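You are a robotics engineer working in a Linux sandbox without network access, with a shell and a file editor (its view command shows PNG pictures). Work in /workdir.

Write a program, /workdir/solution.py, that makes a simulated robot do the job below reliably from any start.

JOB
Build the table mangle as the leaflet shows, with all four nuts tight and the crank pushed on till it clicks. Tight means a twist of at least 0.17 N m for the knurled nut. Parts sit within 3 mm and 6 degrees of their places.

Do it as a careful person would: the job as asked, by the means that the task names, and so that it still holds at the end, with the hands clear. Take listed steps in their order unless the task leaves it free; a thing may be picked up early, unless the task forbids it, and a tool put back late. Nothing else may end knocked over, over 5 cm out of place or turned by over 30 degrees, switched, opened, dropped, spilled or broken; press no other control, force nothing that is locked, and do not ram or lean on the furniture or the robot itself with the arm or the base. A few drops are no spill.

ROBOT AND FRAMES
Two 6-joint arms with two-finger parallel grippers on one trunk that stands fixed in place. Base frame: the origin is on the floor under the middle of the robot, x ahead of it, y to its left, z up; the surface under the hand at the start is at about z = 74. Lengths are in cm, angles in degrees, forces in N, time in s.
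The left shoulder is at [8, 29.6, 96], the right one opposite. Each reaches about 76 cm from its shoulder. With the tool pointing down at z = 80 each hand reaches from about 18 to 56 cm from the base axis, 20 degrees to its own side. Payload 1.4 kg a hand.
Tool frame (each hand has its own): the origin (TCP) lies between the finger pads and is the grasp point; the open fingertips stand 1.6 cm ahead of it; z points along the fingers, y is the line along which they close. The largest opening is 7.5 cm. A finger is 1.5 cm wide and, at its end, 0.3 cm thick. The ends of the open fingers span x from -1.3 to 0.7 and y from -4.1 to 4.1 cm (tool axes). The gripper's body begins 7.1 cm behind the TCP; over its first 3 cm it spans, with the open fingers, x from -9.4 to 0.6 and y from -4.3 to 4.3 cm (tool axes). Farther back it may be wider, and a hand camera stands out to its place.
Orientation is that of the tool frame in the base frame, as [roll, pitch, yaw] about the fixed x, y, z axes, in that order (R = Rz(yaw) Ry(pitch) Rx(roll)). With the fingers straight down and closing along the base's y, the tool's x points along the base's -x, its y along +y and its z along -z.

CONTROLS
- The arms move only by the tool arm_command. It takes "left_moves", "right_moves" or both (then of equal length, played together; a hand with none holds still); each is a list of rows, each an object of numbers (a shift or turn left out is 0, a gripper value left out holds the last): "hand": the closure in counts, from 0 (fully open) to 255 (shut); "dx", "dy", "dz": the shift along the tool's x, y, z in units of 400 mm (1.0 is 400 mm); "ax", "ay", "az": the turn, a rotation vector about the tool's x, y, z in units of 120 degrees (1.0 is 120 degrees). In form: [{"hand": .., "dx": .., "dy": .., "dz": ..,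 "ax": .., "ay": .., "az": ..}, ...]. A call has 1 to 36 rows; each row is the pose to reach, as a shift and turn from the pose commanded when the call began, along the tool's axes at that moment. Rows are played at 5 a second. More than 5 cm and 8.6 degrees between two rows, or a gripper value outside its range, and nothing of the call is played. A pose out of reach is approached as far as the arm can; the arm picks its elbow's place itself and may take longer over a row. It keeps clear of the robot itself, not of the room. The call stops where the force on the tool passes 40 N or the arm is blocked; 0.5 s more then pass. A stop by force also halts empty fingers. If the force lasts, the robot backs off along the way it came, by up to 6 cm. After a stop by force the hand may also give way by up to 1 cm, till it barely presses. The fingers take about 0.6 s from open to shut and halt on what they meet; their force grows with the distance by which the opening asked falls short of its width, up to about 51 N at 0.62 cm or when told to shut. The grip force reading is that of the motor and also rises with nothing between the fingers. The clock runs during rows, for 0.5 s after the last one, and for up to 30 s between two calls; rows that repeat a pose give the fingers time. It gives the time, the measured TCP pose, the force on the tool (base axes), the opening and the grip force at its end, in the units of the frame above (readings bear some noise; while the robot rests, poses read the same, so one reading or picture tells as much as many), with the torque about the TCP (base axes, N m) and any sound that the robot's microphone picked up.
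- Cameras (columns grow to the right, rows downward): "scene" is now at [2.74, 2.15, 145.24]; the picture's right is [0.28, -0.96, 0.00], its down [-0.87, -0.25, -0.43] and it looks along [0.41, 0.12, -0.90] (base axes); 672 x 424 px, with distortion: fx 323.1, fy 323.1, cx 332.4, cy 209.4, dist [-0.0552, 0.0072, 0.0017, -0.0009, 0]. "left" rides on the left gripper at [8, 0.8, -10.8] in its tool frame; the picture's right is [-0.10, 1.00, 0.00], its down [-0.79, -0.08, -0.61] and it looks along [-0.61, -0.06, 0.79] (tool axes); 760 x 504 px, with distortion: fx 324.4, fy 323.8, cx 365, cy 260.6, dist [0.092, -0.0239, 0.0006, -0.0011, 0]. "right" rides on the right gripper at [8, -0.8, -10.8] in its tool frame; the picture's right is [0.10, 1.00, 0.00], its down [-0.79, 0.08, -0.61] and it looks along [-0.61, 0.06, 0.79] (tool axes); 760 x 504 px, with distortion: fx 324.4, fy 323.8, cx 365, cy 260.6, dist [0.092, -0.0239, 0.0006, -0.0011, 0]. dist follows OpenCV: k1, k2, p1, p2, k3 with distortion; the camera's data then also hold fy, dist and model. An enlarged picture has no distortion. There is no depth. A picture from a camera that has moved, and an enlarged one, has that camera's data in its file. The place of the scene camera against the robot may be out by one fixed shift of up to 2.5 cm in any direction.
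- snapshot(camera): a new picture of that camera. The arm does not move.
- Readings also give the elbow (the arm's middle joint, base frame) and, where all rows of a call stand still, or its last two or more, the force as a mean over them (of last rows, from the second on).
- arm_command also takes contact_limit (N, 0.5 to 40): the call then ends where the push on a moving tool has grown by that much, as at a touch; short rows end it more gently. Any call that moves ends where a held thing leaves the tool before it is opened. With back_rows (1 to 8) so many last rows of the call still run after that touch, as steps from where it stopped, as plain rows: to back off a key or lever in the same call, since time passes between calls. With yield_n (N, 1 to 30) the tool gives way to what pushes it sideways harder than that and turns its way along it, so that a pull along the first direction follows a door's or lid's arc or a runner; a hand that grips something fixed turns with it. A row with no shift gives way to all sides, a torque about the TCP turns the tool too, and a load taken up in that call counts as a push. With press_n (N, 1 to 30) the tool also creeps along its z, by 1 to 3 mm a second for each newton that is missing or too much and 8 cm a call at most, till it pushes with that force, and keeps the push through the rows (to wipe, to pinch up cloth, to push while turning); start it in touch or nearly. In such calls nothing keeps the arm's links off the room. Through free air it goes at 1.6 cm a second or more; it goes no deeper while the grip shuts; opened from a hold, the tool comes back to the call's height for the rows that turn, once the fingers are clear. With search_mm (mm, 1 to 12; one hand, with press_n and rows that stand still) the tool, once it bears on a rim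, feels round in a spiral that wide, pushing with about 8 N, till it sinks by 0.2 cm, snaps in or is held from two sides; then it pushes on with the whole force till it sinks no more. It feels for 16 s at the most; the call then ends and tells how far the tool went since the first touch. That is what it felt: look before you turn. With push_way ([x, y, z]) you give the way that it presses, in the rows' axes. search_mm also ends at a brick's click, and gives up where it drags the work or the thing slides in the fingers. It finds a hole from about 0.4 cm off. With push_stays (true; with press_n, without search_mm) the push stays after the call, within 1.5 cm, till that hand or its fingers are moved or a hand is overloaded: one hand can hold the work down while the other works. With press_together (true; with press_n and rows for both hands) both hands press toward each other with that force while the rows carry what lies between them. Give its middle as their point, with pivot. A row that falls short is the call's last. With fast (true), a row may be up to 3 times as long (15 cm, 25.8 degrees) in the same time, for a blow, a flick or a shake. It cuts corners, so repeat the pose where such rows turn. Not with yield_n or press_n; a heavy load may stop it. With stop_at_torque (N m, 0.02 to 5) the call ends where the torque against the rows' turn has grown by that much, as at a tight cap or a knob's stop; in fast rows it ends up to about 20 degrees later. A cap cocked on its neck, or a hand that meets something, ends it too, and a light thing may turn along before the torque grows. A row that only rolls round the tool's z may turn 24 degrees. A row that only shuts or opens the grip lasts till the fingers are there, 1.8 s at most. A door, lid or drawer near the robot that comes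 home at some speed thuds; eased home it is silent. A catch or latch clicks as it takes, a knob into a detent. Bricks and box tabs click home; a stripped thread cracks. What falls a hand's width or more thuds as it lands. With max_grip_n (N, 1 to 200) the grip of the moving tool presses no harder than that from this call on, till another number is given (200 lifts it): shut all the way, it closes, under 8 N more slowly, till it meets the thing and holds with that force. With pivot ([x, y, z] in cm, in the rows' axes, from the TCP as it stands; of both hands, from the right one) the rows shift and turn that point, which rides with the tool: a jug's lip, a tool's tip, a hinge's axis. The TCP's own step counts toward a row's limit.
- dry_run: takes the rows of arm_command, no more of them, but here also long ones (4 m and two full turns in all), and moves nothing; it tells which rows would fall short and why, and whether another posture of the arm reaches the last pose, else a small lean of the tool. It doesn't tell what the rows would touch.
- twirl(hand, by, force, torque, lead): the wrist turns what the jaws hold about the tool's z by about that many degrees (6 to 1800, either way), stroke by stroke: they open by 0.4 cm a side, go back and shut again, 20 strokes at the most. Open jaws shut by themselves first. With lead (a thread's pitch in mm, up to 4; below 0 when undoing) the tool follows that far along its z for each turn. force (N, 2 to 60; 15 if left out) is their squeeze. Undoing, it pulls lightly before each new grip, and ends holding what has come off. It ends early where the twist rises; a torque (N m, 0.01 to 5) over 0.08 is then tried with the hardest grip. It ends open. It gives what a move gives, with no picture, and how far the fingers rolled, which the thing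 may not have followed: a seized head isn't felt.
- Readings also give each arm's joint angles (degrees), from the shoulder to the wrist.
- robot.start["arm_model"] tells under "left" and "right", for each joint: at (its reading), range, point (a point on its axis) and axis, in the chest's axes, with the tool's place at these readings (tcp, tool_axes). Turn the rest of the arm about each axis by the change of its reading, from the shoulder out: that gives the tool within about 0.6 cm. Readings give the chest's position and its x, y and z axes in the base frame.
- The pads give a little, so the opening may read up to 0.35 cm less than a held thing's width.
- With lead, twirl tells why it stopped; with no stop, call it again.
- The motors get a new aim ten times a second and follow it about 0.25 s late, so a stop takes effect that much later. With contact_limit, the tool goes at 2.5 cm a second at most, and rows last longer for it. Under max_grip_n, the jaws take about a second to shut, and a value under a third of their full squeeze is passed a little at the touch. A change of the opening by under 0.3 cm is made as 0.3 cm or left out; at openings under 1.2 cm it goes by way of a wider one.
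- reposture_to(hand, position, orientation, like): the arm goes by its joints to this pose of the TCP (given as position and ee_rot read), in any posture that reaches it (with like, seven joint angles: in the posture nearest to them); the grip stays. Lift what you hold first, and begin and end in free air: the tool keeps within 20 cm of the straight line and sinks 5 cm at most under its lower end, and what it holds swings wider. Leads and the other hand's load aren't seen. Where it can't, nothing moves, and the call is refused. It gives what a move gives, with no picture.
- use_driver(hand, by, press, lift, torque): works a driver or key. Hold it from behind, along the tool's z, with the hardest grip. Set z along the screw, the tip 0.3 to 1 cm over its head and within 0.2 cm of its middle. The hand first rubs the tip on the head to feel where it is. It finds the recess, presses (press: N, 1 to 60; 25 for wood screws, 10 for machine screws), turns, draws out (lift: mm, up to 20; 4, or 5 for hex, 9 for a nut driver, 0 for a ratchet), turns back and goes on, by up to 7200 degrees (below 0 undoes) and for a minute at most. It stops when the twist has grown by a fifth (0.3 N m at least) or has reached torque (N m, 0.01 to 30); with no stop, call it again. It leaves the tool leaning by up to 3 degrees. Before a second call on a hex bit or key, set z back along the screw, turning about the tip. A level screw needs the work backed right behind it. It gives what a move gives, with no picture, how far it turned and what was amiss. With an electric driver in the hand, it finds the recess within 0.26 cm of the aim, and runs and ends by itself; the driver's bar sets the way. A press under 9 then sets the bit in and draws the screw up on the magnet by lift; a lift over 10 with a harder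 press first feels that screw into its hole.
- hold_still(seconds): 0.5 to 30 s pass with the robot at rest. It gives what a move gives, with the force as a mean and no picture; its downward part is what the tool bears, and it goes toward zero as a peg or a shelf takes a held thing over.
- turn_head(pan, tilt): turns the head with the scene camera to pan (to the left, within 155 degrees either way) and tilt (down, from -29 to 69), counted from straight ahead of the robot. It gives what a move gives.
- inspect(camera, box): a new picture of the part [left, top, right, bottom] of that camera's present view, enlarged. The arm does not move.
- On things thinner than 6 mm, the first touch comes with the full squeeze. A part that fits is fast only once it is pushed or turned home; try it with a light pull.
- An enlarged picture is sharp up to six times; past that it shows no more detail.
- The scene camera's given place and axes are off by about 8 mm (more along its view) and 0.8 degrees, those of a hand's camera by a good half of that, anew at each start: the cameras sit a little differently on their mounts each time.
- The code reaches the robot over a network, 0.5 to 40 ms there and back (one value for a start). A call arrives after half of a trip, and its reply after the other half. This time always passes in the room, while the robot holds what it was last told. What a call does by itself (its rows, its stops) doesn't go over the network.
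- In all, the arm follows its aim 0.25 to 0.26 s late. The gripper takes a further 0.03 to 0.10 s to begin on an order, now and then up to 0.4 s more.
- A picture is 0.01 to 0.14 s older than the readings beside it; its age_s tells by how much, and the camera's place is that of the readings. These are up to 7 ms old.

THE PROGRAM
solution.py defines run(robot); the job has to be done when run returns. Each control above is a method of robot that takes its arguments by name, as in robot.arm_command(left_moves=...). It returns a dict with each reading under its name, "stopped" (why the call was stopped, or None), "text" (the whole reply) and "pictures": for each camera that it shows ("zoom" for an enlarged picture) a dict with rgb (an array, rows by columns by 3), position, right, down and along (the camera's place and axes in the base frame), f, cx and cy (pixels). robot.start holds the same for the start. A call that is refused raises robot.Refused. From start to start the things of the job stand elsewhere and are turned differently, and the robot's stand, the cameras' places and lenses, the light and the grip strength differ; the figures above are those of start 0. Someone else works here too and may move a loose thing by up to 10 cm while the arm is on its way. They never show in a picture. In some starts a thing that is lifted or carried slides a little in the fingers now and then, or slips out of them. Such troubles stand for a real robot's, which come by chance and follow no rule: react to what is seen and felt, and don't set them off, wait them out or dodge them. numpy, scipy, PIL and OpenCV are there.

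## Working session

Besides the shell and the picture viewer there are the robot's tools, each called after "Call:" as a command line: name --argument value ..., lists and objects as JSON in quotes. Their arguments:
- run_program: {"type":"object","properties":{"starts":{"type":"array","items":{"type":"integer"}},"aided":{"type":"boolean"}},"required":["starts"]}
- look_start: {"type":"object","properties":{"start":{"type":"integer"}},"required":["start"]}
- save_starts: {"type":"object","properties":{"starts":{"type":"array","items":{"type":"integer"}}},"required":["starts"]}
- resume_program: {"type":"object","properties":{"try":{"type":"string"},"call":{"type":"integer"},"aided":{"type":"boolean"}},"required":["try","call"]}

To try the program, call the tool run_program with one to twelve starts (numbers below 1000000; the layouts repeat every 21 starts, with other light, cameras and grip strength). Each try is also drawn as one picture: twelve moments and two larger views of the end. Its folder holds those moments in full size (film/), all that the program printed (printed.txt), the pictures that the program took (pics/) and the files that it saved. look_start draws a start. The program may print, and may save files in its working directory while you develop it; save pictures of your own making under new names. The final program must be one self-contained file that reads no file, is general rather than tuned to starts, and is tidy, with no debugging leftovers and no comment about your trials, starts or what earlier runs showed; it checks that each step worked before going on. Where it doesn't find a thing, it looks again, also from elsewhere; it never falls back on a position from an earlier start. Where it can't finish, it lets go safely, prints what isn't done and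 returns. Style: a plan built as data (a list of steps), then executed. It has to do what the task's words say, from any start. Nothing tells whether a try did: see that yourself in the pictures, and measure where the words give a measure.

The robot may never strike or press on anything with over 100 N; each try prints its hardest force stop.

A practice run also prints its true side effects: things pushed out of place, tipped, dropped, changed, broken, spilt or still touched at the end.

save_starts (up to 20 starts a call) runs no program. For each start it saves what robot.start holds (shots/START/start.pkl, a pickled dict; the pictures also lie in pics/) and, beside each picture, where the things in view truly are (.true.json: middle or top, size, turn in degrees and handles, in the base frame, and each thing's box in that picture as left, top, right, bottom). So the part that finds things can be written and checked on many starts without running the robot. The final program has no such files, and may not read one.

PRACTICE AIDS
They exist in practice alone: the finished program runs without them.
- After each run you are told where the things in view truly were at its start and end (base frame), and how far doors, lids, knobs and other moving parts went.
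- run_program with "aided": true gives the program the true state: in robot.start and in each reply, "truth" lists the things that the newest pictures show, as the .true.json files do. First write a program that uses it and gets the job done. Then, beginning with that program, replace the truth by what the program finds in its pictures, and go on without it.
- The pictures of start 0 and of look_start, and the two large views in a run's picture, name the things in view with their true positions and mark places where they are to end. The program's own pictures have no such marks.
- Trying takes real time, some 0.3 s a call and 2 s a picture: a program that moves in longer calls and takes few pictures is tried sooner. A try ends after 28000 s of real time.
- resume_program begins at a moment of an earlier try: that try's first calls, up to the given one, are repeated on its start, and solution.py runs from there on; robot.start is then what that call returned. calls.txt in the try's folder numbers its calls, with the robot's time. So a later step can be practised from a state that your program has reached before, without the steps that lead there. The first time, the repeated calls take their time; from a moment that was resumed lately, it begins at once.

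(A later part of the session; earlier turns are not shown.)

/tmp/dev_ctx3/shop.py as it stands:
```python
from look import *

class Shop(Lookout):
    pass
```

```bash
cd /workdir/dev; sed -n '1,/    def take(/p' shop.py; sed -n '/    def see_held(/,$p' shop.py
```

```text
from look import *

# ---------------------------------------------------------------- taking and putting

UP = np.array([0., 0, 1])
BETWEEN_PADS = line_of(np.array([0, 0, -0.3]), np.array([0, 0, 1.3]), 0.2)
REGRIP_COST, TIPPED_COST, SHUNNED_COST, BLIND_COST = 6., 1.5, 4., 4.


def lean_of(T):
    """How far tools lean forward about their closing line."""
    return np.degrees(np.arctan2(-T[..., 2, 0], -T[..., 2, 2]))


def off_table(T):
    """Tools turned back into the leans that keep the hand off the table."""
    excess = lean_of(T) - np.clip(lean_of(T), -30, 50)
    out = np.array(T)
    out[..., :3, :3] = T[..., :3, :3] @ spin(1, np.radians(excess))
    return out, np.abs(excess)


def over(T, height):
    """Poses of the tool above some grips, in the plane of the pads."""
    out = np.array(T)
    out[..., :3, 3] += unit(UP - T[..., 2, 1, None] * T[..., :3, 1]) * height
    return out


def least_score(kind):
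    """How well a close picture has to bear out a thing of some kind."""
    return 0.2 if kind is SPRING else 0.28


def between_pads(in_hand, grip):
    """The nearest pose in the hand that the pads allow: that of the grip but for a slide and a swing."""
    return twist(untwist(in_hand @ grip) * (1, 0, 1, 0, 1, 0)) @ inv(grip)


class Station:
    """A pose of a part, and what each turn and grip costs each arm there; infinite where it cannot be used.

    A loose part is lifted from there, any other goes through some motions."""

    def __init__(self, kind, T, arms, relief, motions=None, spare=None, cost=0.):
        loose = motions is None
        self.kind, self.T, self.arms, self.relief, self.way = kind, T, arms, relief, UP if loose else unit(motions[1, :3, 3])
        self.openings = np.minimum(FULL_OPENING, kind.widths + (spare or kind.spare))
        tools = T @ kind.turns[:, None] @ kind.grips
        tools, self.tipped = off_table(tools) if loose else (tools, np.zeros(tools.shape[:2]))
        roll, lean = np.abs(tools[..., 2, 1]), np.abs(lean_of(tools))
        self.usable = (self.tipped < (20 if kind.small else 3)) & (roll < 0.55) & (lean < 51)
        tools = tools[self.usable]
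        self.paths = np.array([over(tools, height) for height in (0, 1.5, 3.5, 6)]) if loose else motions[:, None] @ tools
        self.paths[..., 2, 3] += self.tipped[self.usable] / 50
        base = (cost + kind.costs / 2 + (lean / 25) ** 2 + 8 * roll + TIPPED_COST * (self.tipped > 3))[self.usable]
        self.costs, self.checked = np.full((len(arms),) + roll.shape, np.inf), [False] * len(arms)
        for costs, arm in zip(self.costs, arms):
            room = arm.joints(self.paths[[0, *range(3, len(self.paths))]])[1].min(0, initial=99)
            cramped = (0.25 if loose else 0.7) * np.maximum(0, 12 - room)
            costs[self.usable] = np.where(room > 2.5, base + cramped + SHUNNED_COST * arm.shuns(self.paths[0]), np.inf)

    def check(self, k):
        """Rules out the grips with which an arm would touch something, or its camera would look the wrong way."""
        arm, costs = self.arms[k], self.costs[k][self.usable]
        openings = np.broadcast_to(self.openings, self.usable.shape)[self.usable]
        for opening in np.unique(openings):
            index = np.nonzero(np.isfinite(costs) & (openings == opening))[0]
            q = arm.joints(self.paths[:, index])[0]
            for margin, cost in ((0., np.inf), (0.15, 0.8), (0.4, 0.3)):
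                costs[index[~arm.free(q, self.relief, opening, margin, shy=False).all(0)]] += cost
        cameras = self.paths[-1] @ arm.mount
        eyes = cameras[:, :3, 3]
        costs += BLIND_COST * ROBOT_BODY.blocks(apply(self.T, self.kind.shape.centre) + 0 * eyes, eyes, 0.5)
        if self.kind.small:
            sights = np.linspace(self.paths[-2, :, :3, 3] - UP, (self.paths[-2] @ arm.mount)[:, :3, 3], 16, axis=1)
            costs += BLIND_COST / 2 * ~self.relief.clear(sights[:, 2:], 0.5, 0)
        costs[cameras[:, :3, 2] @ self.way > 0.1] = np.inf
        self.costs[k][self.usable], self.checked[k] = costs, True

    def taking(self):
        return np.where(self.tipped > 3, np.inf, self.costs)


def cheapest(stations, extra=0.):
    """The station, and the numbers of the arm, the turn and the grip, that cost least."""
    while True:
        station = min(stations, key=lambda s: (s.costs + extra).min())
        k, turn, g = np.unravel_index(np.argmin(station.costs + extra), station.costs.shape)
        if not np.isfinite((station.costs + extra)[k, turn, g]):
            raise NoGrip(f'no pose of the hand suits the {station.kind.name}')
        if station.checked[k]:
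            return station, k, turn, g
        station.check(k)


def cheapest_legs(start, stops, goals):
    """Carries (arm's number, grip, from, to) from the start to one of the goals, by way of at most four stops."""
    while True:
        layers, totals = [[start]], []
        lying, back = np.zeros(1), []
        for _ in range(5 if stops else 1):
            held = lying[:, None, None] + np.array([s.taking().min(1) for s in layers[-1]])
            done = held.min(0) + np.array([s.costs.min(1) for s in goals])
            totals.append((done.min(), len(layers), np.unravel_index(np.argmin(done), done.shape)))
            back.append(held.argmin(0))
            if stops:
                put = (held.min(0) + np.array([s.costs.min(1) for s in stops])).reshape(len(stops), -1)
                lying = put.min(1) + REGRIP_COST
                back.append(np.array(np.unravel_index(put.argmin(1), held.shape[1:])).T)
                layers.append(stops)
        total, count, (index, k, g) = min(totals, key=lambda t: t[0])
        if not np.isfinite(total):
            return None, total
        legs, end = [], goals[index]
        for n in reversed(range(count)):
            index = back[2 * n][k, g]
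            legs.insert(0, (k, g, layers[n][index], end))
            if n:
                end, (k, g) = stops[index], back[2 * n - 1][index]
        unchecked = [(s, k) for k, _, *ends in legs for s in ends if not s.checked[k]]
        if not unchecked:
            return legs, total
        unchecked[0][0].check(unchecked[0][1])


class Shop(Lookout):
    """Takes things up and puts them down."""

    def pictured(self, arm, thing, spare):
        return arm.look(apply(thing.T, thing.shape.corners), spare)

    def refine(self, thing, views, spread):
        """Brings the pose of a thing that lies still up to date."""
        steps = np.arange(-2, 3) * spread / 2
        hold = stiffness((spread, spread, 0.2), (1.2, 1.2, 8 * spread + 1), pose(thing.T[:3, :3].T, thing.shape.centre))
        starts = [shift(a, b) @ thing.T for a in steps for b in steps] if spread > 0.3 else [thing.T]
        score, T, _ = best_fit(views, thing.shape, starts, hold, max(0.1, spread / 3), self.cover(thing), 4, 0.04, thing.T)
        trace('refine', thing.kind.name, score, T[:3, 3] - thing.T[:3, 3], gap(T, thing.T)[1], view=views[0], items=[(thing.shape, T)])  #DEV
        thing.T = slid_toward(views[0], thing.shape, T, thing.centre, 1 + 5 * spread) if thing.kind is SPRING else T
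        return score

    def lose(self, thing, arm=None):
        """Strikes a thing off the map, and looks for it from where an arm stands."""
        self.things.remove(thing)
        self.seen &= np.linalg.norm((self.grid - thing.centre)[..., :2], axis=-1) > 14 + thing.shape.radius
        self.last_place, self.dropped = thing.centre, thing.kind.small and self.in_frame(thing)
        if arm and thing.kind.small:
            arm.open(FULL_OPENING)
            self.take_in(self.scan(arm.look(), self.ground(thing.centre), arm.tint, detail=13),
                         lambda point: self.scan(arm.look(point[None], 3.5), point, arm.tint), 35)

    def miss(self, thing, arm):
        """Gives up a thing that a close picture does not show where the map has it."""
        self.ghosts.append(thing)
        self.lose(thing, arm)
        raise Trouble(f'the {thing.kind.name} is no longer where it was')

    def rival(self, scan, thing):
        """The small part that a scan shows best near a thing, or None."""
        found = self.identify(scan, thing.kind.paint, thing.centre, 1., 4)
        for point in scan.blobs(thing.kind.paint):
            if 0.8 < np.linalg.norm((point - thing.centre)[:2]) < 3.5 and not (found and found.score > 0.5):
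                found = max(found, self.identify(scan, thing.kind.paint, point, 1., 4), key=lambda t: t.score if t else 0)
        return found

    def confirm(self, arm, thing):
        """Looks closely at a loose thing. Raises Trouble if it does not lie as the map had it."""
        kind, before = thing.kind, thing.T
        view = self.pictured(arm, thing, 2.5)
        scan = self.scan(view, thing.centre, arm.tint, thing, detail=28 if kind.small else 18)
        thing.score = edges = self.refine(thing, [view], 0.8 if kind.small else 1.)
        shown = 1.
        if not self.in_frame(thing):
            thing.score, shown = scan.agreement(kind, thing.T, 0.04 if kind.small else 0.07)
            thing.score = max(thing.score, edges - 0.12) if kind is SPRING else thing.score
            found = self.rival(scan, thing) if kind.small and shown > 0.5 else None
            if found and found.kind is NUT and collar_misread(view, found.T):
                found.score -= 0.15
            trace('confirm', kind.name, thing.score, shown, *([found.kind.name, found.score, likeness(kind, found.T, thing.T)] if found else []))  #DEV
            if found and found.score > max(0.25, thing.score + 0.03):
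                if kind is WOOD and found.T[:3, 2] @ before[:3, 2] < -0.5:
                    found.T = WOOD.turned_over(found.T)
                T = found.kind.nearest(found.T, before)
                if found.kind is not kind or gap(T, before)[1] > 14:
                    self.things[self.things.index(thing)] = found
                    raise Trouble(f'the {kind.name} lies otherwise than it seemed')
                thing.score, thing.T = found.score, T
                self.refine(thing, [view], 0.2)
        if shown < 0.2:
            thing.T = before
        elif thing.score < least_score(kind):
            thing.T = before
            self.miss(thing, arm)
        elif likeness(kind, thing.T, before) > (2 if kind.small else 2.5):
            raise Trouble(f'the {kind.name} has been moved')
        elif shown > 0.8 and (kind is WOOD and seat_misread(view, thing.T) or kind is NUT and collar_misread(view, thing.T)):
            thing.T = kind.turned_over(thing.T)
            raise Trouble(f'the {kind.name} lies the other way round')

    def check_grip(self, arm):
        """Raises Trouble if the held thing has left the fingers."""
        if arm['width'] < arm.width - 0.6:
            thing, arm.held = arm.held, None
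            thing.T = arm.T @ arm.in_hand
            self.lose(thing, arm)
            raise Trouble(f'the {thing.kind.name} has slipped out of the fingers')

    def take(self, arm, thing, grip, width):
    def see_held(self, arm, views, slide):
        """Measures how a thing lies in the fingers. Returns whether it was made out."""
        thing, T = arm.held, views[0].tool
        steps = np.arange(-1, 2) if slide > 0.2 else [0]
        swings = np.arange(-2, 3) * 6 * slide if slide > (0.6 if thing.kind is SPRING else 0.2) else [0]
        swings = np.arange(-48, 49, 12) if thing.kind is NUT and slide > 1 else swings
        in_hand = between_pads(arm.in_hand, arm.grip) if slide > 0.2 else arm.in_hand
        starts = [T @ shift(a * slide, 0, b * slide) @ turn_y(c) @ in_hand for a in steps for b in steps for c in swings]
        hold = self.hold_of(arm, slide, 0.3 if thing.kind is SPRING else 20 * slide)
        score, U, _ = best_fit(views, thing.shape, starts, hold, max(0.06, slide / 3), self.cover(thing), 5, 0.035, T @ in_hand)
        trace('held', thing.kind.name, score, untwist(inv(T) @ U @ arm.grip) * UNITS, view=views[-1], items=[(thing.shape, U), (self.frame.shape, self.frame.T)])  #DEV
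        if score < (0.45 if slide < 0.2 else 0.38 if slide < 1 else 0.25) + 0.12 * (thing.kind is NUT):
            return False
        if thing.kind.small and thing.shape.distance(apply(inv(U) @ T, BETWEEN_PADS)).min() > 0.3:
            return False
        if thing.kind is SPRING:
            U = slid_toward(views[0], thing.shape, U, apply(T @ arm.in_hand, thing.shape.centre), 2.5)
        thing.T, arm.in_hand = U, inv(T) @ U
        return True

    def put(self, arm, T):
        """Sets the held thing down at a pose on the table."""
        thing = arm.held
        for height in (4, 0):
            goals = [off_table(U)[0] for U in (T @ inv(arm.in_hand), *between(T @ inv(arm.in_hand), T @ arm.grip, 9., 5.))]
            goals = [raised(U, height + TABLE + 0.03 - apply(U @ arm.in_hand, thing.shape.corners)[:, 2].min()) for U in goals]
            goal = next((U for U in goals if arm.joints(U)[1] > 1), goals[-1])
            if height:
                self.go(arm, goal)
                self.check_grip(arm)
                thing.T = arm.T @ arm.in_hand
                views = [self.pictured(arm, thing, 2.)]
                any(self.see_held(arm, views, slide) for slide in (0.4, 1.2))
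        arm.feel(goal)
        thing.T, arm.held = T, None
        arm.open(arm.width + thing.kind.spare)
        arm.withdraw(over(arm.aim, 6))

    def put_down(self, arm):
        """Sets the held thing down on the nearest bare spot that suits the grip."""
        thing, relief = arm.held, self.relief()
        thing.T = arm.T @ arm.in_hand
        others = np.full((2, 1, len(thing.kind.grips)), np.inf)
        others[self.arms.index(arm), :, np.argmin(np.abs(thing.kind.grips - arm.grip).sum((1, 2)))] = 0
        stop, _, turn, _ = cheapest([Station(thing.kind, T, self.arms, relief, cost=c) for c, T in self.free_poses(thing)], others)
        self.put(arm, stop.T @ thing.kind.turns[turn])

    def free_poses(self, thing, keep_off=(), count=420):
        """Poses in which a thing could be set down on bare table within reach, each with a cost."""
        kind, relief = thing.kind, Relief([(t.shape, t.T) for t in self.things if t is not thing] + list(keep_off))
        spots = self.grid[inset(self.outline, self.grid) > 3][::2]
        left, right = (np.interp(np.linalg.norm((spots - foot(side))[:, :2], axis=-1), (19, 25, 45, 56), (0, 1, 1, 0))
                       for side in SIDES)
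        spots, ease = spots[left + right > 0], (left + right + 6 * left * right)[left + right > 0]
        lying = [turn_z(yaw) @ rest for rest in kind.stands for yaw in kind.yaws(rest, 30)]
        poses = []
        for R in lying:
            points = spots[:, None] + apply(R, kind.skin[::1 + len(kind.skin) // 90]) * (1, 1, 0)
            room = sum((relief.under(points, margin) < TABLE + 0.05).all(1) for margin in (1.4, 3., 5.))
            weight = ease * room ** 2 * (inset(self.outline, points).min(1) > 1.5)
            for k in np.argsort(self.rng.exponential(size=len(spots)) / (weight + 1e-9))[:min(60, count // len(lying))]:
                if weight[k]:
                    poses.append((0.4 * (3 - room[k]) + np.linalg.norm(spots[k] - thing.centre) / 80, shift(*spots[k]) @ R))
        return poses

    def legs_for(self, things, goals):
        """The thing that is best got to one of some stations, and its carries."""
        starts = [Station(t.kind, t.T, self.arms, self.relief(t)) for t in things]
        ways = [cheapest_legs(start, [], goals) for start in starts]
        for k, (thing, start) in enumerate(zip(things, starts)):
            if min(cost for _, cost in ways) > REGRIP_COST + 1 and np.isfinite(start.taking()).any():
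                stops = [Station(thing.kind, T, self.arms, start.relief, cost=c) for c, T in self.free_poses(thing)]
                ways[k] = cheapest_legs(start, stops, goals)
        k = int(np.argmin([cost for _, cost in ways]))
        if ways[k][0] is None:
            raise NoGrip(f'no grip is to be had on the {things[0].kind.name}')
        return things[k], starts[k], *ways[k]

    def bring(self, things, goals):
        """Gets one of some things into a hand with a grip that suits one of some stations, regripping if need be.

        Returns the arm, the station and the pose that the thing is to have there."""
        kind = things[0].kind
        for _ in range(7):
            thing, start, legs, cost = self.legs_for(things, goals)
            k, g, _, end = legs[0]
            arm, grip, width = self.arms[k], kind.grips[g], kind.widths[g]
            thing.T = thing.T @ kind.turns[np.argmin(start.taking()[k, :, g])]
            T = end.T @ kind.turns[np.argmin(end.costs[k, :, g])]
            trace('legs', kind.name, len(legs), cost, arm.side, 'leans', lean_of(thing.T @ grip), lean_of(T @ grip), thing.centre, T[:3, 3])  #DEV
            self.take(arm, thing, grip, width)
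            arm.destination = T @ grip
            if len(legs) == 1:
                return arm, end, T
            self.put(arm, T)
            things = [thing]
        raise Trouble(f'the {kind.name} does not come to lie as it should')
```

```bash
cd /workdir; ls; ls runs | tail -12; wc -l dev/{geo,kin,parts,space,arm,see,find,look,shop,move,job}.py; free -m; df -h /workdir | tail -1
```

```text
L
bak
dev
pics
runs
shots
solution.py
start0
051_start54
051_start59
051_start61
051_start69
051_start81
052_start51
052_start54
052_start58
052_start59
052_start63
052_start69
052_start81
   519 dev/geo.py
   106 dev/kin.py
   189 dev/parts.py
   109 dev/space.py
   369 dev/arm.py
   298 dev/see.py
   138 dev/find.py
   238 dev/look.py
   340 dev/shop.py
   440 dev/move.py
   583 dev/job.py
  3329 total
               total        used        free      shared  buff/cache   available
Mem:            3984         306        3746          13         111        3678
Swap:              0           0           0
/dev/vda        252G  4.8G   77G   6% /
```

```bash
cd /workdir/dev; cat parts.py
```

```text
from kin import *
from functools import lru_cache, reduce

# ---------------------------------------------------------------- the parts

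TABLE = 74.
CHEEK, STUD, BOARD_PEG = 12.5, 2.9, 7.
BASE_TOP, SLOT_FLOOR, BRACKET_TOP, POST_TOP, SPACER_TOP, STUD_TOP = 1.4, 5.6, 8.39, 16.25, 19.31, 21.4
HALF_TURN = [np.eye(4), turn_z(180)]


def frame_shape():
    solids = [prism(rounded(14.95, 7.43, 2), 2, 0.4, BASE_TOP, 'base')]
    for sx in (1, -1):
        x = sx * CHEEK
        solids.append(prism([(-6.16, BASE_TOP), (6.16, BASE_TOP), (4, SLOT_FLOOR), (-4, SLOT_FLOOR)], 0, x - 0.97, x + 0.97))
        for sy in (1, -1):
            post = [(0.9, SLOT_FLOOR), (4, SLOT_FLOOR), (4, 15.84), (3.7, POST_TOP), (1.12, POST_TOP), (0.9, 15.86)]
            bracket = [(4, 3.67), (9.38, 7.78), (9.38, BRACKET_TOP), (4, BRACKET_TOP)]
            solids.append(prism(np.array(post) * (sy, 1), 0, x - 0.97, x + 0.97))
            solids.append(prism(np.array(bracket) * (sy, 1), 0, x - 0.78, x + 0.78))
            solids += rod(2, (x, sy * STUD), 0.65, POST_TOP, SPACER_TOP, 'spacer')
            solids += rod(2, (x, sy * STUD), 0.29, SPACER_TOP, STUD_TOP, 'stud', (0, 0.1))
            solids += rod(2, (x, sy * BOARD_PEG), 0.37, BRACKET_TOP, 9.89, 'peg', (0, 0.14))
    return Shape(solids, spacing=0.2)


def bearing_solids(back, face):
    """Block with two flanges and a round seat in one face."""
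    r, depth = 0.83, 0.37
    ys = np.linspace(-1, 1, 7) * math.sqrt(r * r - (r - depth) ** 2)
    zs = np.r_[face, face - np.sign(face - back) * (np.sqrt(r * r - ys ** 2) - r + depth), face]
    solids = []
    for x0, x1, half in ((-1.07, 1.07, 0.79), (1.07, 1.47, 1.33), (-1.47, -1.07, 1.33)):
        y = np.r_[-half, ys, half]
        solids += [prism([(y[i], back), (y[i + 1], back), (y[i + 1], zs[i + 1]), (y[i], zs[i])], 0, x0, x1)
                   for i in range(8)]
    return solids


def roller_shape(long_end):
    solids = rod(0, (0, 0), 2.5, -10.8, 10.8, 'body', (0.2, 0.2)) + rod(0, (0, 0), 0.8, -10.8, -14.4, 'shaft', (0, 0.12))
    if long_end:
        solids += rod(0, (0, 0), 0.8, 10.8, 15.1, 'shaft') + rod(0, (0, 0), 0.6, 15.1, 17.2, 'shaft', (0, 0.12))
    else:
        solids += rod(0, (0, 0), 0.8, 10.8, 14.4, 'shaft', (0, 0.12))
    return Shape(solids, [ring(circle(1.7), 0, s * 10.8) for s in (1, -1)], spacing=0.2)


def rail_shape():
    x = np.linspace(-11.4, 11.4, 17)
    arch = np.r_[np.c_[x, 3.8 - 2.93 * (x / 11.4) ** 2], [(11.4, 0), (-11.4, 0)]]
    solids = [box(s * 11.4, s * 13.8, -4.1, 4.1, 0, 0.76, 'plate') for s in (1, -1)] + [prism(arch, 1, -0.72, 0.72)]
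    holes = [ring(circle(0.36, (a * CHEEK, b * STUD)), 2, 0.76) for a in (1, -1) for b in (1, -1)]
    return Shape(solids, holes, spacing=0.15)


def pan_shape():
    sole, knee, rim = (section(rounded(10 - d, 2.75 - d, 0.8 - d), 2, z) for d, z in ((0.4, 0), (0.12, 0.3), (0, 2)))
    solids = [Solid(knee, rim), Solid(sole, knee, drawn=False)]
    return Shape(solids, [ring(rounded(9.8, 2.55, 0.6), 2, 2)], spacing=0.15, doubt=0.2, bloom=1.6)


def nut_shape():
    solids = rod(2, (0, 0), 0.71, 0, 0.55) + rod(2, (0, 0), 1.17, 0.55, 1.6, bevel=(0.05, 0.1))
    return Shape(solids, [ring(circle(0.33), 2, z) for z in (0, 1.6)], spacing=0.06)


def board_shape():
    holes = [ring(circle(0.44, (s * CHEEK, 0)), 2, 1.2) for s in (1, -1)]
    return Shape([box(-13.8, 13.8, -2.4, 2.4, 0, 1.2)], holes, spacing=0.15)


def crank_shape():
    arm = [(0.79, -1), (0.79, -6.08), (0, -6.63), (-0.79, -6.08), (-0.79, -1)]
    handle = [(2.9, 0.75), (3.4, 1.12), (5., 1.05), (7.7, 1.27), (8.85, 1.27), (9.45, 0.75)]
    solids = rod(0, (0, 0), 1.28, 0, 2.92, bevel=(0.06, 0.06)) + [prism(arm, 0, 2.25, 2.89)]
    solids += [cone(0, (0, -5.7), r0, r1, x0, x1, 'handle') for (x0, r0), (x1, r1) in zip(handle, handle[1:])]
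    return Shape(solids, [ring(circle(0.74), 0, 0), ring(circle(1.28), 0, 2.12)], spacing=0.1)


def pinches(centres, closing, width, leans, depths=(0.65,), cost=0.):
    """Grips as (tool pose in the part's frame, width, cost). closing turns the tool about the centre."""
    return [(shift(*centre) @ closing @ tool(0, lean) @ shift(0.05, 0, -depth), width, cost + 0.3 * i + 0.4 * j)
            for i, centre in enumerate(centres) for lean in leans for j, depth in enumerate(depths)]


@lru_cache(None)
def finger_skin(opening):
    return skin([s for s in fingers(opening) if s.tag == 'finger'], 0.6)


def set_down(shape, T):
    """A pose shifted so that the shape stands on the level plane with its middle over the origin."""
    return shift(*-apply(T, shape.centre)[:2], -apply(T, shape.corners)[:, 2].min()) @ T


class Kind:
    """A sort of thing: its shape and paint, the turns that leave it unchanged, its grips and how it can lie."""

    def __init__(self, name, count, shape, paint, turns, grips=(), ups=((0, 0, 1),), spare=1.6):
        self.name, self.count, self.shape, self.paint, self.turns = name, count, shape, paint, np.array(turns)
        grips = [g for g in grips if shape.distance(apply(g[0], finger_skin(g[1] + 0.4))).min() > 0]
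        self.grips, self.widths, self.costs = (np.array([g[k] for g in grips]) for k in range(3))
        self.spare, self.small = spare, shape.radius < 4
        self.skin = skin(shape.solids, 0.9)
        self.rests = [set_down(shape, pose(Rotation.align_vectors([(0, 0, 1)], [up])[0].as_matrix())) for up in unit(ups)]
        self.stands = [T for T in self.rests if np.abs(T[2, :3]).max() > 0.99]

    def turned_over(self, T):
        return T @ shift(z=self.shape.hi[2]) @ turn_x(180)

    def nearest(self, T, other):
        """Of the poses that look the same as T, the one that is turned least from another."""
        T = min(T @ self.turns, key=lambda U: gap(U, other)[1])
        axis = np.abs(unit(rvec(self.turns[1]))) if len(self.turns) > 2 else np.zeros(3)
        return T @ pose(rot(axis * rvec(inv(T) @ other)))

    def yaws(self, rest, step):
        """Headings that all give a different look in one way of lying."""
        same = sum(abs((rest @ T @ inv(rest))[2, 2] - 1) < 1e-6 for T in self.turns)
        return np.linspace(0, 360 / same, math.ceil(360 / same / step), endpoint=False) if same < 8 else [0.]


ANY_LEAN, SOME_LEAN = range(-165, 181, 15), range(-30, 46, 5)
ABOUT_X, ABOUT_Z = [turn_x(a) for a in range(0, 360, 15)], [turn_z(a) for a in range(0, 360, 15)]
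ALONG = [(x, 0) for x in (0, 2, -2, 4, -4)]
STRAIGHT, ACROSS = np.eye(4), turn_z(90)
BLOCK_UPS = [(0, 0, 1), (0, 1, 0), (1, 0, 0)]
WOOD_HEIGHT = 2.2

FRAME = Kind('frame', 1, frame_shape(), 'red', HALF_TURN,
             [(T @ grip, width, cost) for T in HALF_TURN for s in (1, -1) for grip, width, cost in
              pinches([(s * CHEEK, -BOARD_PEG, 7.1)], ACROSS, 1.6, (43, 50, 57), (0.3,)) +
              pinches([(s * CHEEK, BOARD_PEG, 7.1)], ACROSS, 1.6, (-30, -45), (0.3,)) +
              pinches([(s * CHEEK, -2.6, 12)], ACROSS, 2., (50, 60, 70), (0.2,), 1.) +
              pinches([(s * CHEEK, 2.6, 12)], ACROSS, 2., (-30, -45), (0.2,), 1.) +
              pinches([(-CHEEK, s * 2.45, 12.2)], STRAIGHT, 3.1, (62,), (-0.4,), 1.5) +
              pinches([(-CHEEK, s * 2.45, 14.)], STRAIGHT, 3.1, (40,), (0.,), 2.) +
              pinches([(CHEEK, s * 2.45, 12)], STRAIGHT, 3.1, (-35, -45), (0.,), 1.5)], spare=1.1)
PAN = Kind('drip pan', 1, pan_shape(), 'white', HALF_TURN,
           [g for lean in SOME_LEAN for g in pinches([(x + lean / 5.7, 0, 1.2) for x in (-0.2, 0.7, 0.05, 0.45, -0.5, 1.)], STRAIGHT, 5.4, [lean])],
           spare=1.8)
WOOD = Kind('wooden bearing', 2, Shape(bearing_solids(0, WOOD_HEIGHT), spacing=0.07), 'brown', HALF_TURN,
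            pinches([(0, 0, 1.3), (0, 0, 1.65), (0, 0, 0.9)], ACROSS, 3., ANY_LEAN, (0.65, 1.)) +
            pinches([(1.1, 0, 1.1), (-1.1, 0, 1.1)], STRAIGHT, 2.8, ANY_LEAN, (0.65, 1.), 1.), BLOCK_UPS)
BRASS = Kind('brass bearing', 2, Shape(bearing_solids(3.03, 0.05) + rod(2, (0, 0), 0.46, 3.03, 4.23, bevel=(0, 0.12)), spacing=0.07),
             'brass', HALF_TURN, pinches([(0, 0, 2.), (0, 0, 2.4), (0, 0, 1.5)], ACROSS, 3., ANY_LEAN, (0.65, 1.)) +
             pinches([(1.1, 0, 1.6), (-1.1, 0, 1.6)], STRAIGHT, 2.8, ANY_LEAN, (0.65, 1.), 1.), BLOCK_UPS)
DRIVE_ROLLER = Kind('drive roller', 1, roller_shape(True), 'black', ABOUT_X,
                    [g for flip in HALF_TURN for g in pinches([(x, 0, 0) for x in (0.3, 1.8, -1.2)], flip, 5., SOME_LEAN, (0.,))])
TOP_ROLLER = Kind('top roller', 1, roller_shape(False), 'cream', ABOUT_X + [turn_z(180) @ T for T in ABOUT_X],
                  pinches([(x, 0, 0) for x in (0, 1.5, -1.5)], STRAIGHT, 5., SOME_LEAN, (0.,)))
SPRING = Kind('spring', 2, Shape(rod(2, (0, 0), 0.88, 0, 2.6, bevel=(0.07, 0.07)), [ring(circle(0.61), 2, z) for z in (0, 2.6)],
                                 spacing=0.06, doubt=0.25),
              'steel', ABOUT_Z + [shift(z=2.6) @ turn_x(180) @ T for T in ABOUT_Z],
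              [g for lean in (*range(-90, 91, 15), 23, 50) for g in
               pinches([(0, 0, 1.7), (0, 0, 1.3)], STRAIGHT, 1.8, [lean], (0.5, 0.9), min(3, ((lean - 38) / 12) ** 2))],
              [(0, 0, 1), (1, 0, 0)])
RAIL = Kind('top rail', 1, rail_shape(), 'red', HALF_TURN,
            pinches([(x, y, 2.7) for x, y in ALONG], STRAIGHT, 1.45, SOME_LEAN))
NUT = Kind('knurled nut', 4, nut_shape(), 'brass', ABOUT_Z, pinches([(0, 0, 1.1)], STRAIGHT, 2.35, (*ANY_LEAN, 8, 22, 48.5), (0.6, 0.85)),
           [(0, 0, 1), (0.47, 0, 0.88), (0.75, 0, 0.66), (1, 0, 0), (0, 0, -1)])
BOARD = Kind('feed board', 2, board_shape(), 'pine', HALF_TURN,
             pinches([(x, y, 0.75) for x, y in ALONG], STRAIGHT, 4.8, SOME_LEAN, (0.95, 1.25)))
CRANK = Kind('crank', 1, crank_shape(), 'black', [np.eye(4)],
             [g for a in (90, -90) for flip in HALF_TURN for g in
              pinches([(x, 0, -5.7) for x in (6.2, 5, 8)], turn_x(a) @ flip, 2.3, SOME_LEAN, (0.6,))], [(0, 1, 0), (0, -1, 0)])
SHAFT_END = Shape(rod(0, (0, 0), 0.8, -13.6, -14.47, bevel=(0, 0.12)), spacing=0.05)
ROLLERS = (DRIVE_ROLLER, TOP_ROLLER)
PARTS = [FRAME, RAIL, DRIVE_ROLLER, TOP_ROLLER, BOARD, PAN, CRANK, BRASS, NUT, WOOD, SPRING]

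PEG_BOARD = Kind('peg board', 1, Shape([box(-13, 13, -4.9, 4.9, 0, 0.9)]), 'oak', HALF_TURN)
CRADLE = Kind('cradle', 1, Shape([box(-6.4, 6.4, -7.7, 7.7, 0, 0.9), box(-5.8, 5.8, -7, 7, 0.9, 1.2, drawn=False)]),
              'brown', HALF_TURN)
LEAFLET = Kind('leaflet', 1, Shape([prism([(0, 0), (15, 26.1), (15.1, 26.1), (20, 0)], 1, -21, 21)], spacing=0.5),
               'cream', [np.eye(4)])
FIXTURES = [LEAFLET, PEG_BOARD, CRADLE]


class Thing:
    """A thing in the room. A fitted part has a place in the frame's coordinates and moves with it."""

    def __init__(self, kind, T, score=0.):
        self.kind, self.shape, self.T, self.score, self.place = kind, kind.shape, T, score, None

    @property
    def centre(self):
        return apply(self.T, self.shape.centre)
```

```bash
cd /workdir/dev; cat shop.py
```

```text
from look import *

# ---------------------------------------------------------------- taking and putting

UP = np.array([0., 0, 1])
BETWEEN_PADS = line_of(np.array([0, 0, -0.3]), np.array([0, 0, 1.3]), 0.2)
REGRIP_COST, TIPPED_COST, SHUNNED_COST, BLIND_COST = 6., 1.5, 4., 4.


def lean_of(T):
    """How far tools lean forward about their closing line."""
    return np.degrees(np.arctan2(-T[..., 2, 0], -T[..., 2, 2]))


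def off_table(T):
    """Tools turned back into the leans that keep the hand off the table."""
    excess = lean_of(T) - np.clip(lean_of(T), -30, 50)
    out = np.array(T)
    out[..., :3, :3] = T[..., :3, :3] @ spin(1, np.radians(excess))
    return out, np.abs(excess)


def over(T, height):
    """Poses of the tool above some grips, in the plane of the pads."""
    out = np.array(T)
    out[..., :3, 3] += unit(UP - T[..., 2, 1, None] * T[..., :3, 1]) * height
    return out


def least_score(kind):
    """How well a close picture has to bear out a thing of some kind."""
    return 0.2 if kind is SPRING else 0.28


def between_pads(in_hand, grip):
    """The nearest pose in the hand that the pads allow: that of the grip but for a slide and a swing."""
    return twist(untwist(in_hand @ grip) * (1, 0, 1, 0, 1, 0)) @ inv(grip)


class Station:
    """A pose of a part, and what each turn and grip costs each arm there; infinite where it cannot be used.

    A loose part is lifted from there, any other goes through some motions."""

    def __init__(self, kind, T, arms, relief, motions=None, spare=None, cost=0.):
        loose = motions is None
        self.kind, self.T, self.arms, self.relief, self.way = kind, T, arms, relief, UP if loose else unit(motions[1, :3, 3])
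        self.openings = np.minimum(FULL_OPENING, kind.widths + (spare or kind.spare))
        tools = T @ kind.turns[:, None] @ kind.grips
        tools, self.tipped = off_table(tools) if loose else (tools, np.zeros(tools.shape[:2]))
        roll, lean = np.abs(tools[..., 2, 1]), np.abs(lean_of(tools))
        self.usable = (self.tipped < (20 if kind.small else 3)) & (roll < 0.55) & (lean < 51)
        tools = tools[self.usable]
        self.paths = np.array([over(tools, height) for height in (0, 1.5, 3.5, 6)]) if loose else motions[:, None] @ tools
        self.paths[..., 2, 3] += self.tipped[self.usable] / 50
        base = (cost + kind.costs / 2 + (lean / 25) ** 2 + 8 * roll + TIPPED_COST * (self.tipped > 3))[self.usable]
        self.costs, self.checked = np.full((len(arms),) + roll.shape, np.inf), [False] * len(arms)
        for costs, arm in zip(self.costs, arms):
            room = arm.joints(self.paths[[0, *range(3, len(self.paths))]])[1].min(0, initial=99)
            cramped = (0.25 if loose else 0.7) * np.maximum(0, 12 - room)
            costs[self.usable] = np.where(room > 2.5, base + cramped + SHUNNED_COST * arm.shuns(self.paths[0]), np.inf)

    def check(self, k):
        """Rules out the grips with which an arm would touch something, or its camera would look the wrong way."""
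        arm, costs = self.arms[k], self.costs[k][self.usable]
        openings = np.broadcast_to(self.openings, self.usable.shape)[self.usable]
        for opening in np.unique(openings):
            index = np.nonzero(np.isfinite(costs) & (openings == opening))[0]
            q = arm.joints(self.paths[:, index])[0]
            for margin, cost in ((0., np.inf), (0.15, 0.8), (0.4, 0.3)):
                costs[index[~arm.free(q, self.relief, opening, margin, shy=False).all(0)]] += cost
        cameras = self.paths[-1] @ arm.mount
        eyes = cameras[:, :3, 3]
        costs += BLIND_COST * ROBOT_BODY.blocks(apply(self.T, self.kind.shape.centre) + 0 * eyes, eyes, 0.5)
        if self.kind.small:
            sights = np.linspace(self.paths[-2, :, :3, 3] - UP, (self.paths[-2] @ arm.mount)[:, :3, 3], 16, axis=1)
            costs += BLIND_COST / 2 * ~self.relief.clear(sights[:, 2:], 0.5, 0)
        costs[cameras[:, :3, 2] @ self.way > 0.1] = np.inf
        self.costs[k][self.usable], self.checked[k] = costs, True

    def taking(self):
        return np.where(self.tipped > 3, np.inf, self.costs)


def cheapest(stations, extra=0.):
    """The station, and the numbers of the arm, the turn and the grip, that cost least."""
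    while True:
        station = min(stations, key=lambda s: (s.costs + extra).min())
        k, turn, g = np.unravel_index(np.argmin(station.costs + extra), station.costs.shape)
        if not np.isfinite((station.costs + extra)[k, turn, g]):
            raise NoGrip(f'no pose of the hand suits the {station.kind.name}')
        if station.checked[k]:
            return station, k, turn, g
        station.check(k)


def cheapest_legs(start, stops, goals):
    """Carries (arm's number, grip, from, to) from the start to one of the goals, by way of at most four stops."""
    while True:
        layers, totals = [[start]], []
        lying, back = np.zeros(1), []
        for _ in range(5 if stops else 1):
            held = lying[:, None, None] + np.array([s.taking().min(1) for s in layers[-1]])
            done = held.min(0) + np.array([s.costs.min(1) for s in goals])
            totals.append((done.min(), len(layers), np.unravel_index(np.argmin(done), done.shape)))
            back.append(held.argmin(0))
            if stops:
                put = (held.min(0) + np.array([s.costs.min(1) for s in stops])).reshape(len(stops), -1)
                lying = put.min(1) + REGRIP_COST
                back.append(np.array(np.unravel_index(put.argmin(1), held.shape[1:])).T)
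                layers.append(stops)
        total, count, (index, k, g) = min(totals, key=lambda t: t[0])
        if not np.isfinite(total):
            return None, total
        legs, end = [], goals[index]
        for n in reversed(range(count)):
            index = back[2 * n][k, g]
            legs.insert(0, (k, g, layers[n][index], end))
            if n:
                end, (k, g) = stops[index], back[2 * n - 1][index]
        unchecked = [(s, k) for k, _, *ends in legs for s in ends if not s.checked[k]]
        if not unchecked:
            return legs, total
        unchecked[0][0].check(unchecked[0][1])


class Shop(Lookout):
    """Takes things up and puts them down."""

    def pictured(self, arm, thing, spare):
        return arm.look(apply(thing.T, thing.shape.corners), spare)

    def refine(self, thing, views, spread):
        """Brings the pose of a thing that lies still up to date."""
        steps = np.arange(-2, 3) * spread / 2
        hold = stiffness((spread, spread, 0.2), (1.2, 1.2, 8 * spread + 1), pose(thing.T[:3, :3].T, thing.shape.centre))
        starts = [shift(a, b) @ thing.T for a in steps for b in steps] if spread > 0.3 else [thing.T]
        score, T, _ = best_fit(views, thing.shape, starts, hold, max(0.1, spread / 3), self.cover(thing), 4, 0.04, thing.T)
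        trace('refine', thing.kind.name, score, T[:3, 3] - thing.T[:3, 3], gap(T, thing.T)[1], view=views[0], items=[(thing.shape, T)])  #DEV
        thing.T = slid_toward(views[0], thing.shape, T, thing.centre, 1 + 5 * spread) if thing.kind is SPRING else T
        return score

    def lose(self, thing, arm=None):
        """Strikes a thing off the map, and looks for it from where an arm stands."""
        self.things.remove(thing)
        self.seen &= np.linalg.norm((self.grid - thing.centre)[..., :2], axis=-1) > 14 + thing.shape.radius
        self.last_place, self.dropped = thing.centre, thing.kind.small and self.in_frame(thing)
        if arm and thing.kind.small:
            arm.open(FULL_OPENING)
            self.take_in(self.scan(arm.look(), self.ground(thing.centre), arm.tint, detail=13),
                         lambda point: self.scan(arm.look(point[None], 3.5), point, arm.tint), 35)

    def miss(self, thing, arm):
        """Gives up a thing that a close picture does not show where the map has it."""
        self.ghosts.append(thing)
        self.lose(thing, arm)
        raise Trouble(f'the {thing.kind.name} is no longer where it was')

    def rival(self, scan, thing):
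        """The small part that a scan shows best near a thing, or None."""
        found = self.identify(scan, thing.kind.paint, thing.centre, 1., 4)
        for point in scan.blobs(thing.kind.paint):
            if 0.8 < np.linalg.norm((point - thing.centre)[:2]) < 3.5 and not (found and found.score > 0.5):
                found = max(found, self.identify(scan, thing.kind.paint, point, 1., 4), key=lambda t: t.score if t else 0)
        return found

    def confirm(self, arm, thing):
        """Looks closely at a loose thing. Raises Trouble if it does not lie as the map had it."""
        kind, before = thing.kind, thing.T
        view = self.pictured(arm, thing, 2.5)
        scan = self.scan(view, thing.centre, arm.tint, thing, detail=28 if kind.small else 18)
        thing.score = edges = self.refine(thing, [view], 0.8 if kind.small else 1.)
        shown = 1.
        if not self.in_frame(thing):
            thing.score, shown = scan.agreement(kind, thing.T, 0.04 if kind.small else 0.07)
            thing.score = max(thing.score, edges - 0.12) if kind is SPRING else thing.score
            found = self.rival(scan, thing) if kind.small and shown > 0.5 else None
            if found and found.kind is NUT and collar_misread(view, found.T):
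                found.score -= 0.15
            trace('confirm', kind.name, thing.score, shown, *([found.kind.name, found.score, likeness(kind, found.T, thing.T)] if found else []))  #DEV
            if found and found.score > max(0.25, thing.score + 0.03):
                if kind is WOOD and found.T[:3, 2] @ before[:3, 2] < -0.5:
                    found.T = WOOD.turned_over(found.T)
                T = found.kind.nearest(found.T, before)
                if found.kind is not kind or gap(T, before)[1] > 14:
                    self.things[self.things.index(thing)] = found
                    raise Trouble(f'the {kind.name} lies otherwise than it seemed')
                thing.score, thing.T = found.score, T
                self.refine(thing, [view], 0.2)
        if shown < 0.2:
            thing.T = before
        elif thing.score < least_score(kind):
            thing.T = before
            self.miss(thing, arm)
        elif likeness(kind, thing.T, before) > (2 if kind.small else 2.5):
            raise Trouble(f'the {kind.name} has been moved')
        elif shown > 0.8 and (kind is WOOD and seat_misread(view, thing.T) or kind is NUT and collar_misread(view, thing.T)):
            thing.T = kind.turned_over(thing.T)
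            raise Trouble(f'the {kind.name} lies the other way round')

    def check_grip(self, arm):
        """Raises Trouble if the held thing has left the fingers."""
        if arm['width'] < arm.width - 0.6:
            thing, arm.held = arm.held, None
            thing.T = arm.T @ arm.in_hand
            self.lose(thing, arm)
            raise Trouble(f'the {thing.kind.name} has slipped out of the fingers')

    def take(self, arm, thing, grip, width):
        """Grips a thing after looking at it again, and lifts it."""
        kind = thing.kind
        arm.shunned.append(thing.T @ grip)
        self.go(arm, over(thing.T @ grip, 6), width + kind.spare)
        self.confirm(arm, thing)
        arm.reach(over(thing.T @ grip, 2.2))
        before, view = thing.T, self.pictured(arm, thing, 0.8)
        if len(in_sight(view, thing.shape, thing.T)[0]) > 40 and self.refine(thing, [view], 0.15) < least_score(kind):
            thing.T = before
            if self.refine(thing, [view], 0.7) < least_score(kind) + 0.1:
                thing.T = before
                arm.withdraw(over(arm.aim, 4))
                self.miss(thing, arm)
            arm.reach(over(thing.T @ grip, 2.2))
        if not arm.feel(thing.T @ grip) or gap(arm.T, thing.T @ grip)[0] > 0.6:
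            arm.commanded = arm.measured
            arm.withdraw(over(arm.aim, 6))
            raise Trouble(f'the fingers met something on their way round the {kind.name}')
        arm.close()
        trace('gripped', kind.name, arm['width'], arm['finger_force'], untwist(inv(thing.T @ grip) @ arm.T) * UNITS)  #DEV
        if abs(arm['width'] + 0.1 - width) > 0.4:
            arm.open(width + kind.spare)
            arm.withdraw(over(arm.aim, 6))
            raise Trouble(f'the fingers did not close on the {kind.name}')
        arm.shunned.pop()
        arm.held, arm.grip, arm.width, arm.in_hand = thing, grip, arm['width'], between_pads(inv(arm.T) @ thing.T, grip)
        arm.destination = arm.T
        arm.withdraw(over(arm.aim, 4))
        self.check_grip(arm)

    def hold_of(self, arm, slide, swing):
        """What is known of a held thing's pose: the pads fix it but for a slide and a swing between them."""
        return stiffness((slide, 0.04, slide), (0.6, swing, 0.6), inv(arm.in_hand))

    def see_held(self, arm, views, slide):
        """Measures how a thing lies in the fingers. Returns whether it was made out."""
        thing, T = arm.held, views[0].tool
        steps = np.arange(-1, 2) if slide > 0.2 else [0]
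        swings = np.arange(-2, 3) * 6 * slide if slide > (0.6 if thing.kind is SPRING else 0.2) else [0]
        swings = np.arange(-48, 49, 12) if thing.kind is NUT and slide > 1 else swings
        in_hand = between_pads(arm.in_hand, arm.grip) if slide > 0.2 else arm.in_hand
        starts = [T @ shift(a * slide, 0, b * slide) @ turn_y(c) @ in_hand for a in steps for b in steps for c in swings]
        hold = self.hold_of(arm, slide, 0.3 if thing.kind is SPRING else 20 * slide)
        score, U, _ = best_fit(views, thing.shape, starts, hold, max(0.06, slide / 3), self.cover(thing), 5, 0.035, T @ in_hand)
        trace('held', thing.kind.name, score, untwist(inv(T) @ U @ arm.grip) * UNITS, view=views[-1], items=[(thing.shape, U), (self.frame.shape, self.frame.T)])  #DEV
        if score < (0.45 if slide < 0.2 else 0.38 if slide < 1 else 0.25) + 0.12 * (thing.kind is NUT):
            return False
        if thing.kind.small and thing.shape.distance(apply(inv(U) @ T, BETWEEN_PADS)).min() > 0.3:
            return False
        if thing.kind is SPRING:
            U = slid_toward(views[0], thing.shape, U, apply(T @ arm.in_hand, thing.shape.centre), 2.5)
        thing.T, arm.in_hand = U, inv(T) @ U
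        return True

    def put(self, arm, T):
        """Sets the held thing down at a pose on the table."""
        thing = arm.held
        for height in (4, 0):
            goals = [off_table(U)[0] for U in (T @ inv(arm.in_hand), *between(T @ inv(arm.in_hand), T @ arm.grip, 9., 5.))]
            goals = [raised(U, height + TABLE + 0.03 - apply(U @ arm.in_hand, thing.shape.corners)[:, 2].min()) for U in goals]
            goal = next((U for U in goals if arm.joints(U)[1] > 1), goals[-1])
            if height:
                self.go(arm, goal)
                self.check_grip(arm)
                thing.T = arm.T @ arm.in_hand
                views = [self.pictured(arm, thing, 2.)]
                any(self.see_held(arm, views, slide) for slide in (0.4, 1.2))
        arm.feel(goal)
        thing.T, arm.held = T, None
        arm.open(arm.width + thing.kind.spare)
        arm.withdraw(over(arm.aim, 6))

    def put_down(self, arm):
        """Sets the held thing down on the nearest bare spot that suits the grip."""
        thing, relief = arm.held, self.relief()
        thing.T = arm.T @ arm.in_hand
        others = np.full((2, 1, len(thing.kind.grips)), np.inf)
        others[self.arms.index(arm), :, np.argmin(np.abs(thing.kind.grips - arm.grip).sum((1, 2)))] = 0
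        stop, _, turn, _ = cheapest([Station(thing.kind, T, self.arms, relief, cost=c) for c, T in self.free_poses(thing)], others)
        self.put(arm, stop.T @ thing.kind.turns[turn])

    def free_poses(self, thing, keep_off=(), count=420):
        """Poses in which a thing could be set down on bare table within reach, each with a cost."""
        kind, relief = thing.kind, Relief([(t.shape, t.T) for t in self.things if t is not thing] + list(keep_off))
        spots = self.grid[inset(self.outline, self.grid) > 3][::2]
        left, right = (np.interp(np.linalg.norm((spots - foot(side))[:, :2], axis=-1), (19, 25, 45, 56), (0, 1, 1, 0))
                       for side in SIDES)
        spots, ease = spots[left + right > 0], (left + right + 6 * left * right)[left + right > 0]
        lying = [turn_z(yaw) @ rest for rest in kind.stands for yaw in kind.yaws(rest, 30)]
        poses = []
        for R in lying:
            points = spots[:, None] + apply(R, kind.skin[::1 + len(kind.skin) // 90]) * (1, 1, 0)
            room = sum((relief.under(points, margin) < TABLE + 0.05).all(1) for margin in (1.4, 3., 5.))
            weight = ease * room ** 2 * (inset(self.outline, points).min(1) > 1.5)
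            for k in np.argsort(self.rng.exponential(size=len(spots)) / (weight + 1e-9))[:min(60, count // len(lying))]:
                if weight[k]:
                    poses.append((0.4 * (3 - room[k]) + np.linalg.norm(spots[k] - thing.centre) / 80, shift(*spots[k]) @ R))
        return poses

    def legs_for(self, things, goals):
        """The thing that is best got to one of some stations, and its carries."""
        starts = [Station(t.kind, t.T, self.arms, self.relief(t)) for t in things]
        ways = [cheapest_legs(start, [], goals) for start in starts]
        for k, (thing, start) in enumerate(zip(things, starts)):
            if min(cost for _, cost in ways) > REGRIP_COST + 1 and np.isfinite(start.taking()).any():
                stops = [Station(thing.kind, T, self.arms, start.relief, cost=c) for c, T in self.free_poses(thing)]
                ways[k] = cheapest_legs(start, stops, goals)
        k = int(np.argmin([cost for _, cost in ways]))
        if ways[k][0] is None:
            raise NoGrip(f'no grip is to be had on the {things[0].kind.name}')
        return things[k], starts[k], *ways[k]

    def bring(self, things, goals):
        """Gets one of some things into a hand with a grip that suits one of some stations, regripping if need be.

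        Returns the arm, the station and the pose that the thing is to have there."""
        kind = things[0].kind
        for _ in range(7):
            thing, start, legs, cost = self.legs_for(things, goals)
            k, g, _, end = legs[0]
            arm, grip, width = self.arms[k], kind.grips[g], kind.widths[g]
            thing.T = thing.T @ kind.turns[np.argmin(start.taking()[k, :, g])]
            T = end.T @ kind.turns[np.argmin(end.costs[k, :, g])]
            trace('legs', kind.name, len(legs), cost, arm.side, 'leans', lean_of(thing.T @ grip), lean_of(T @ grip), thing.centre, T[:3, 3])  #DEV
            self.take(arm, thing, grip, width)
            arm.destination = T @ grip
            if len(legs) == 1:
                return arm, end, T
            self.put(arm, T)
            things = [thing]
        raise Trouble(f'the {kind.name} does not come to lie as it should')
```

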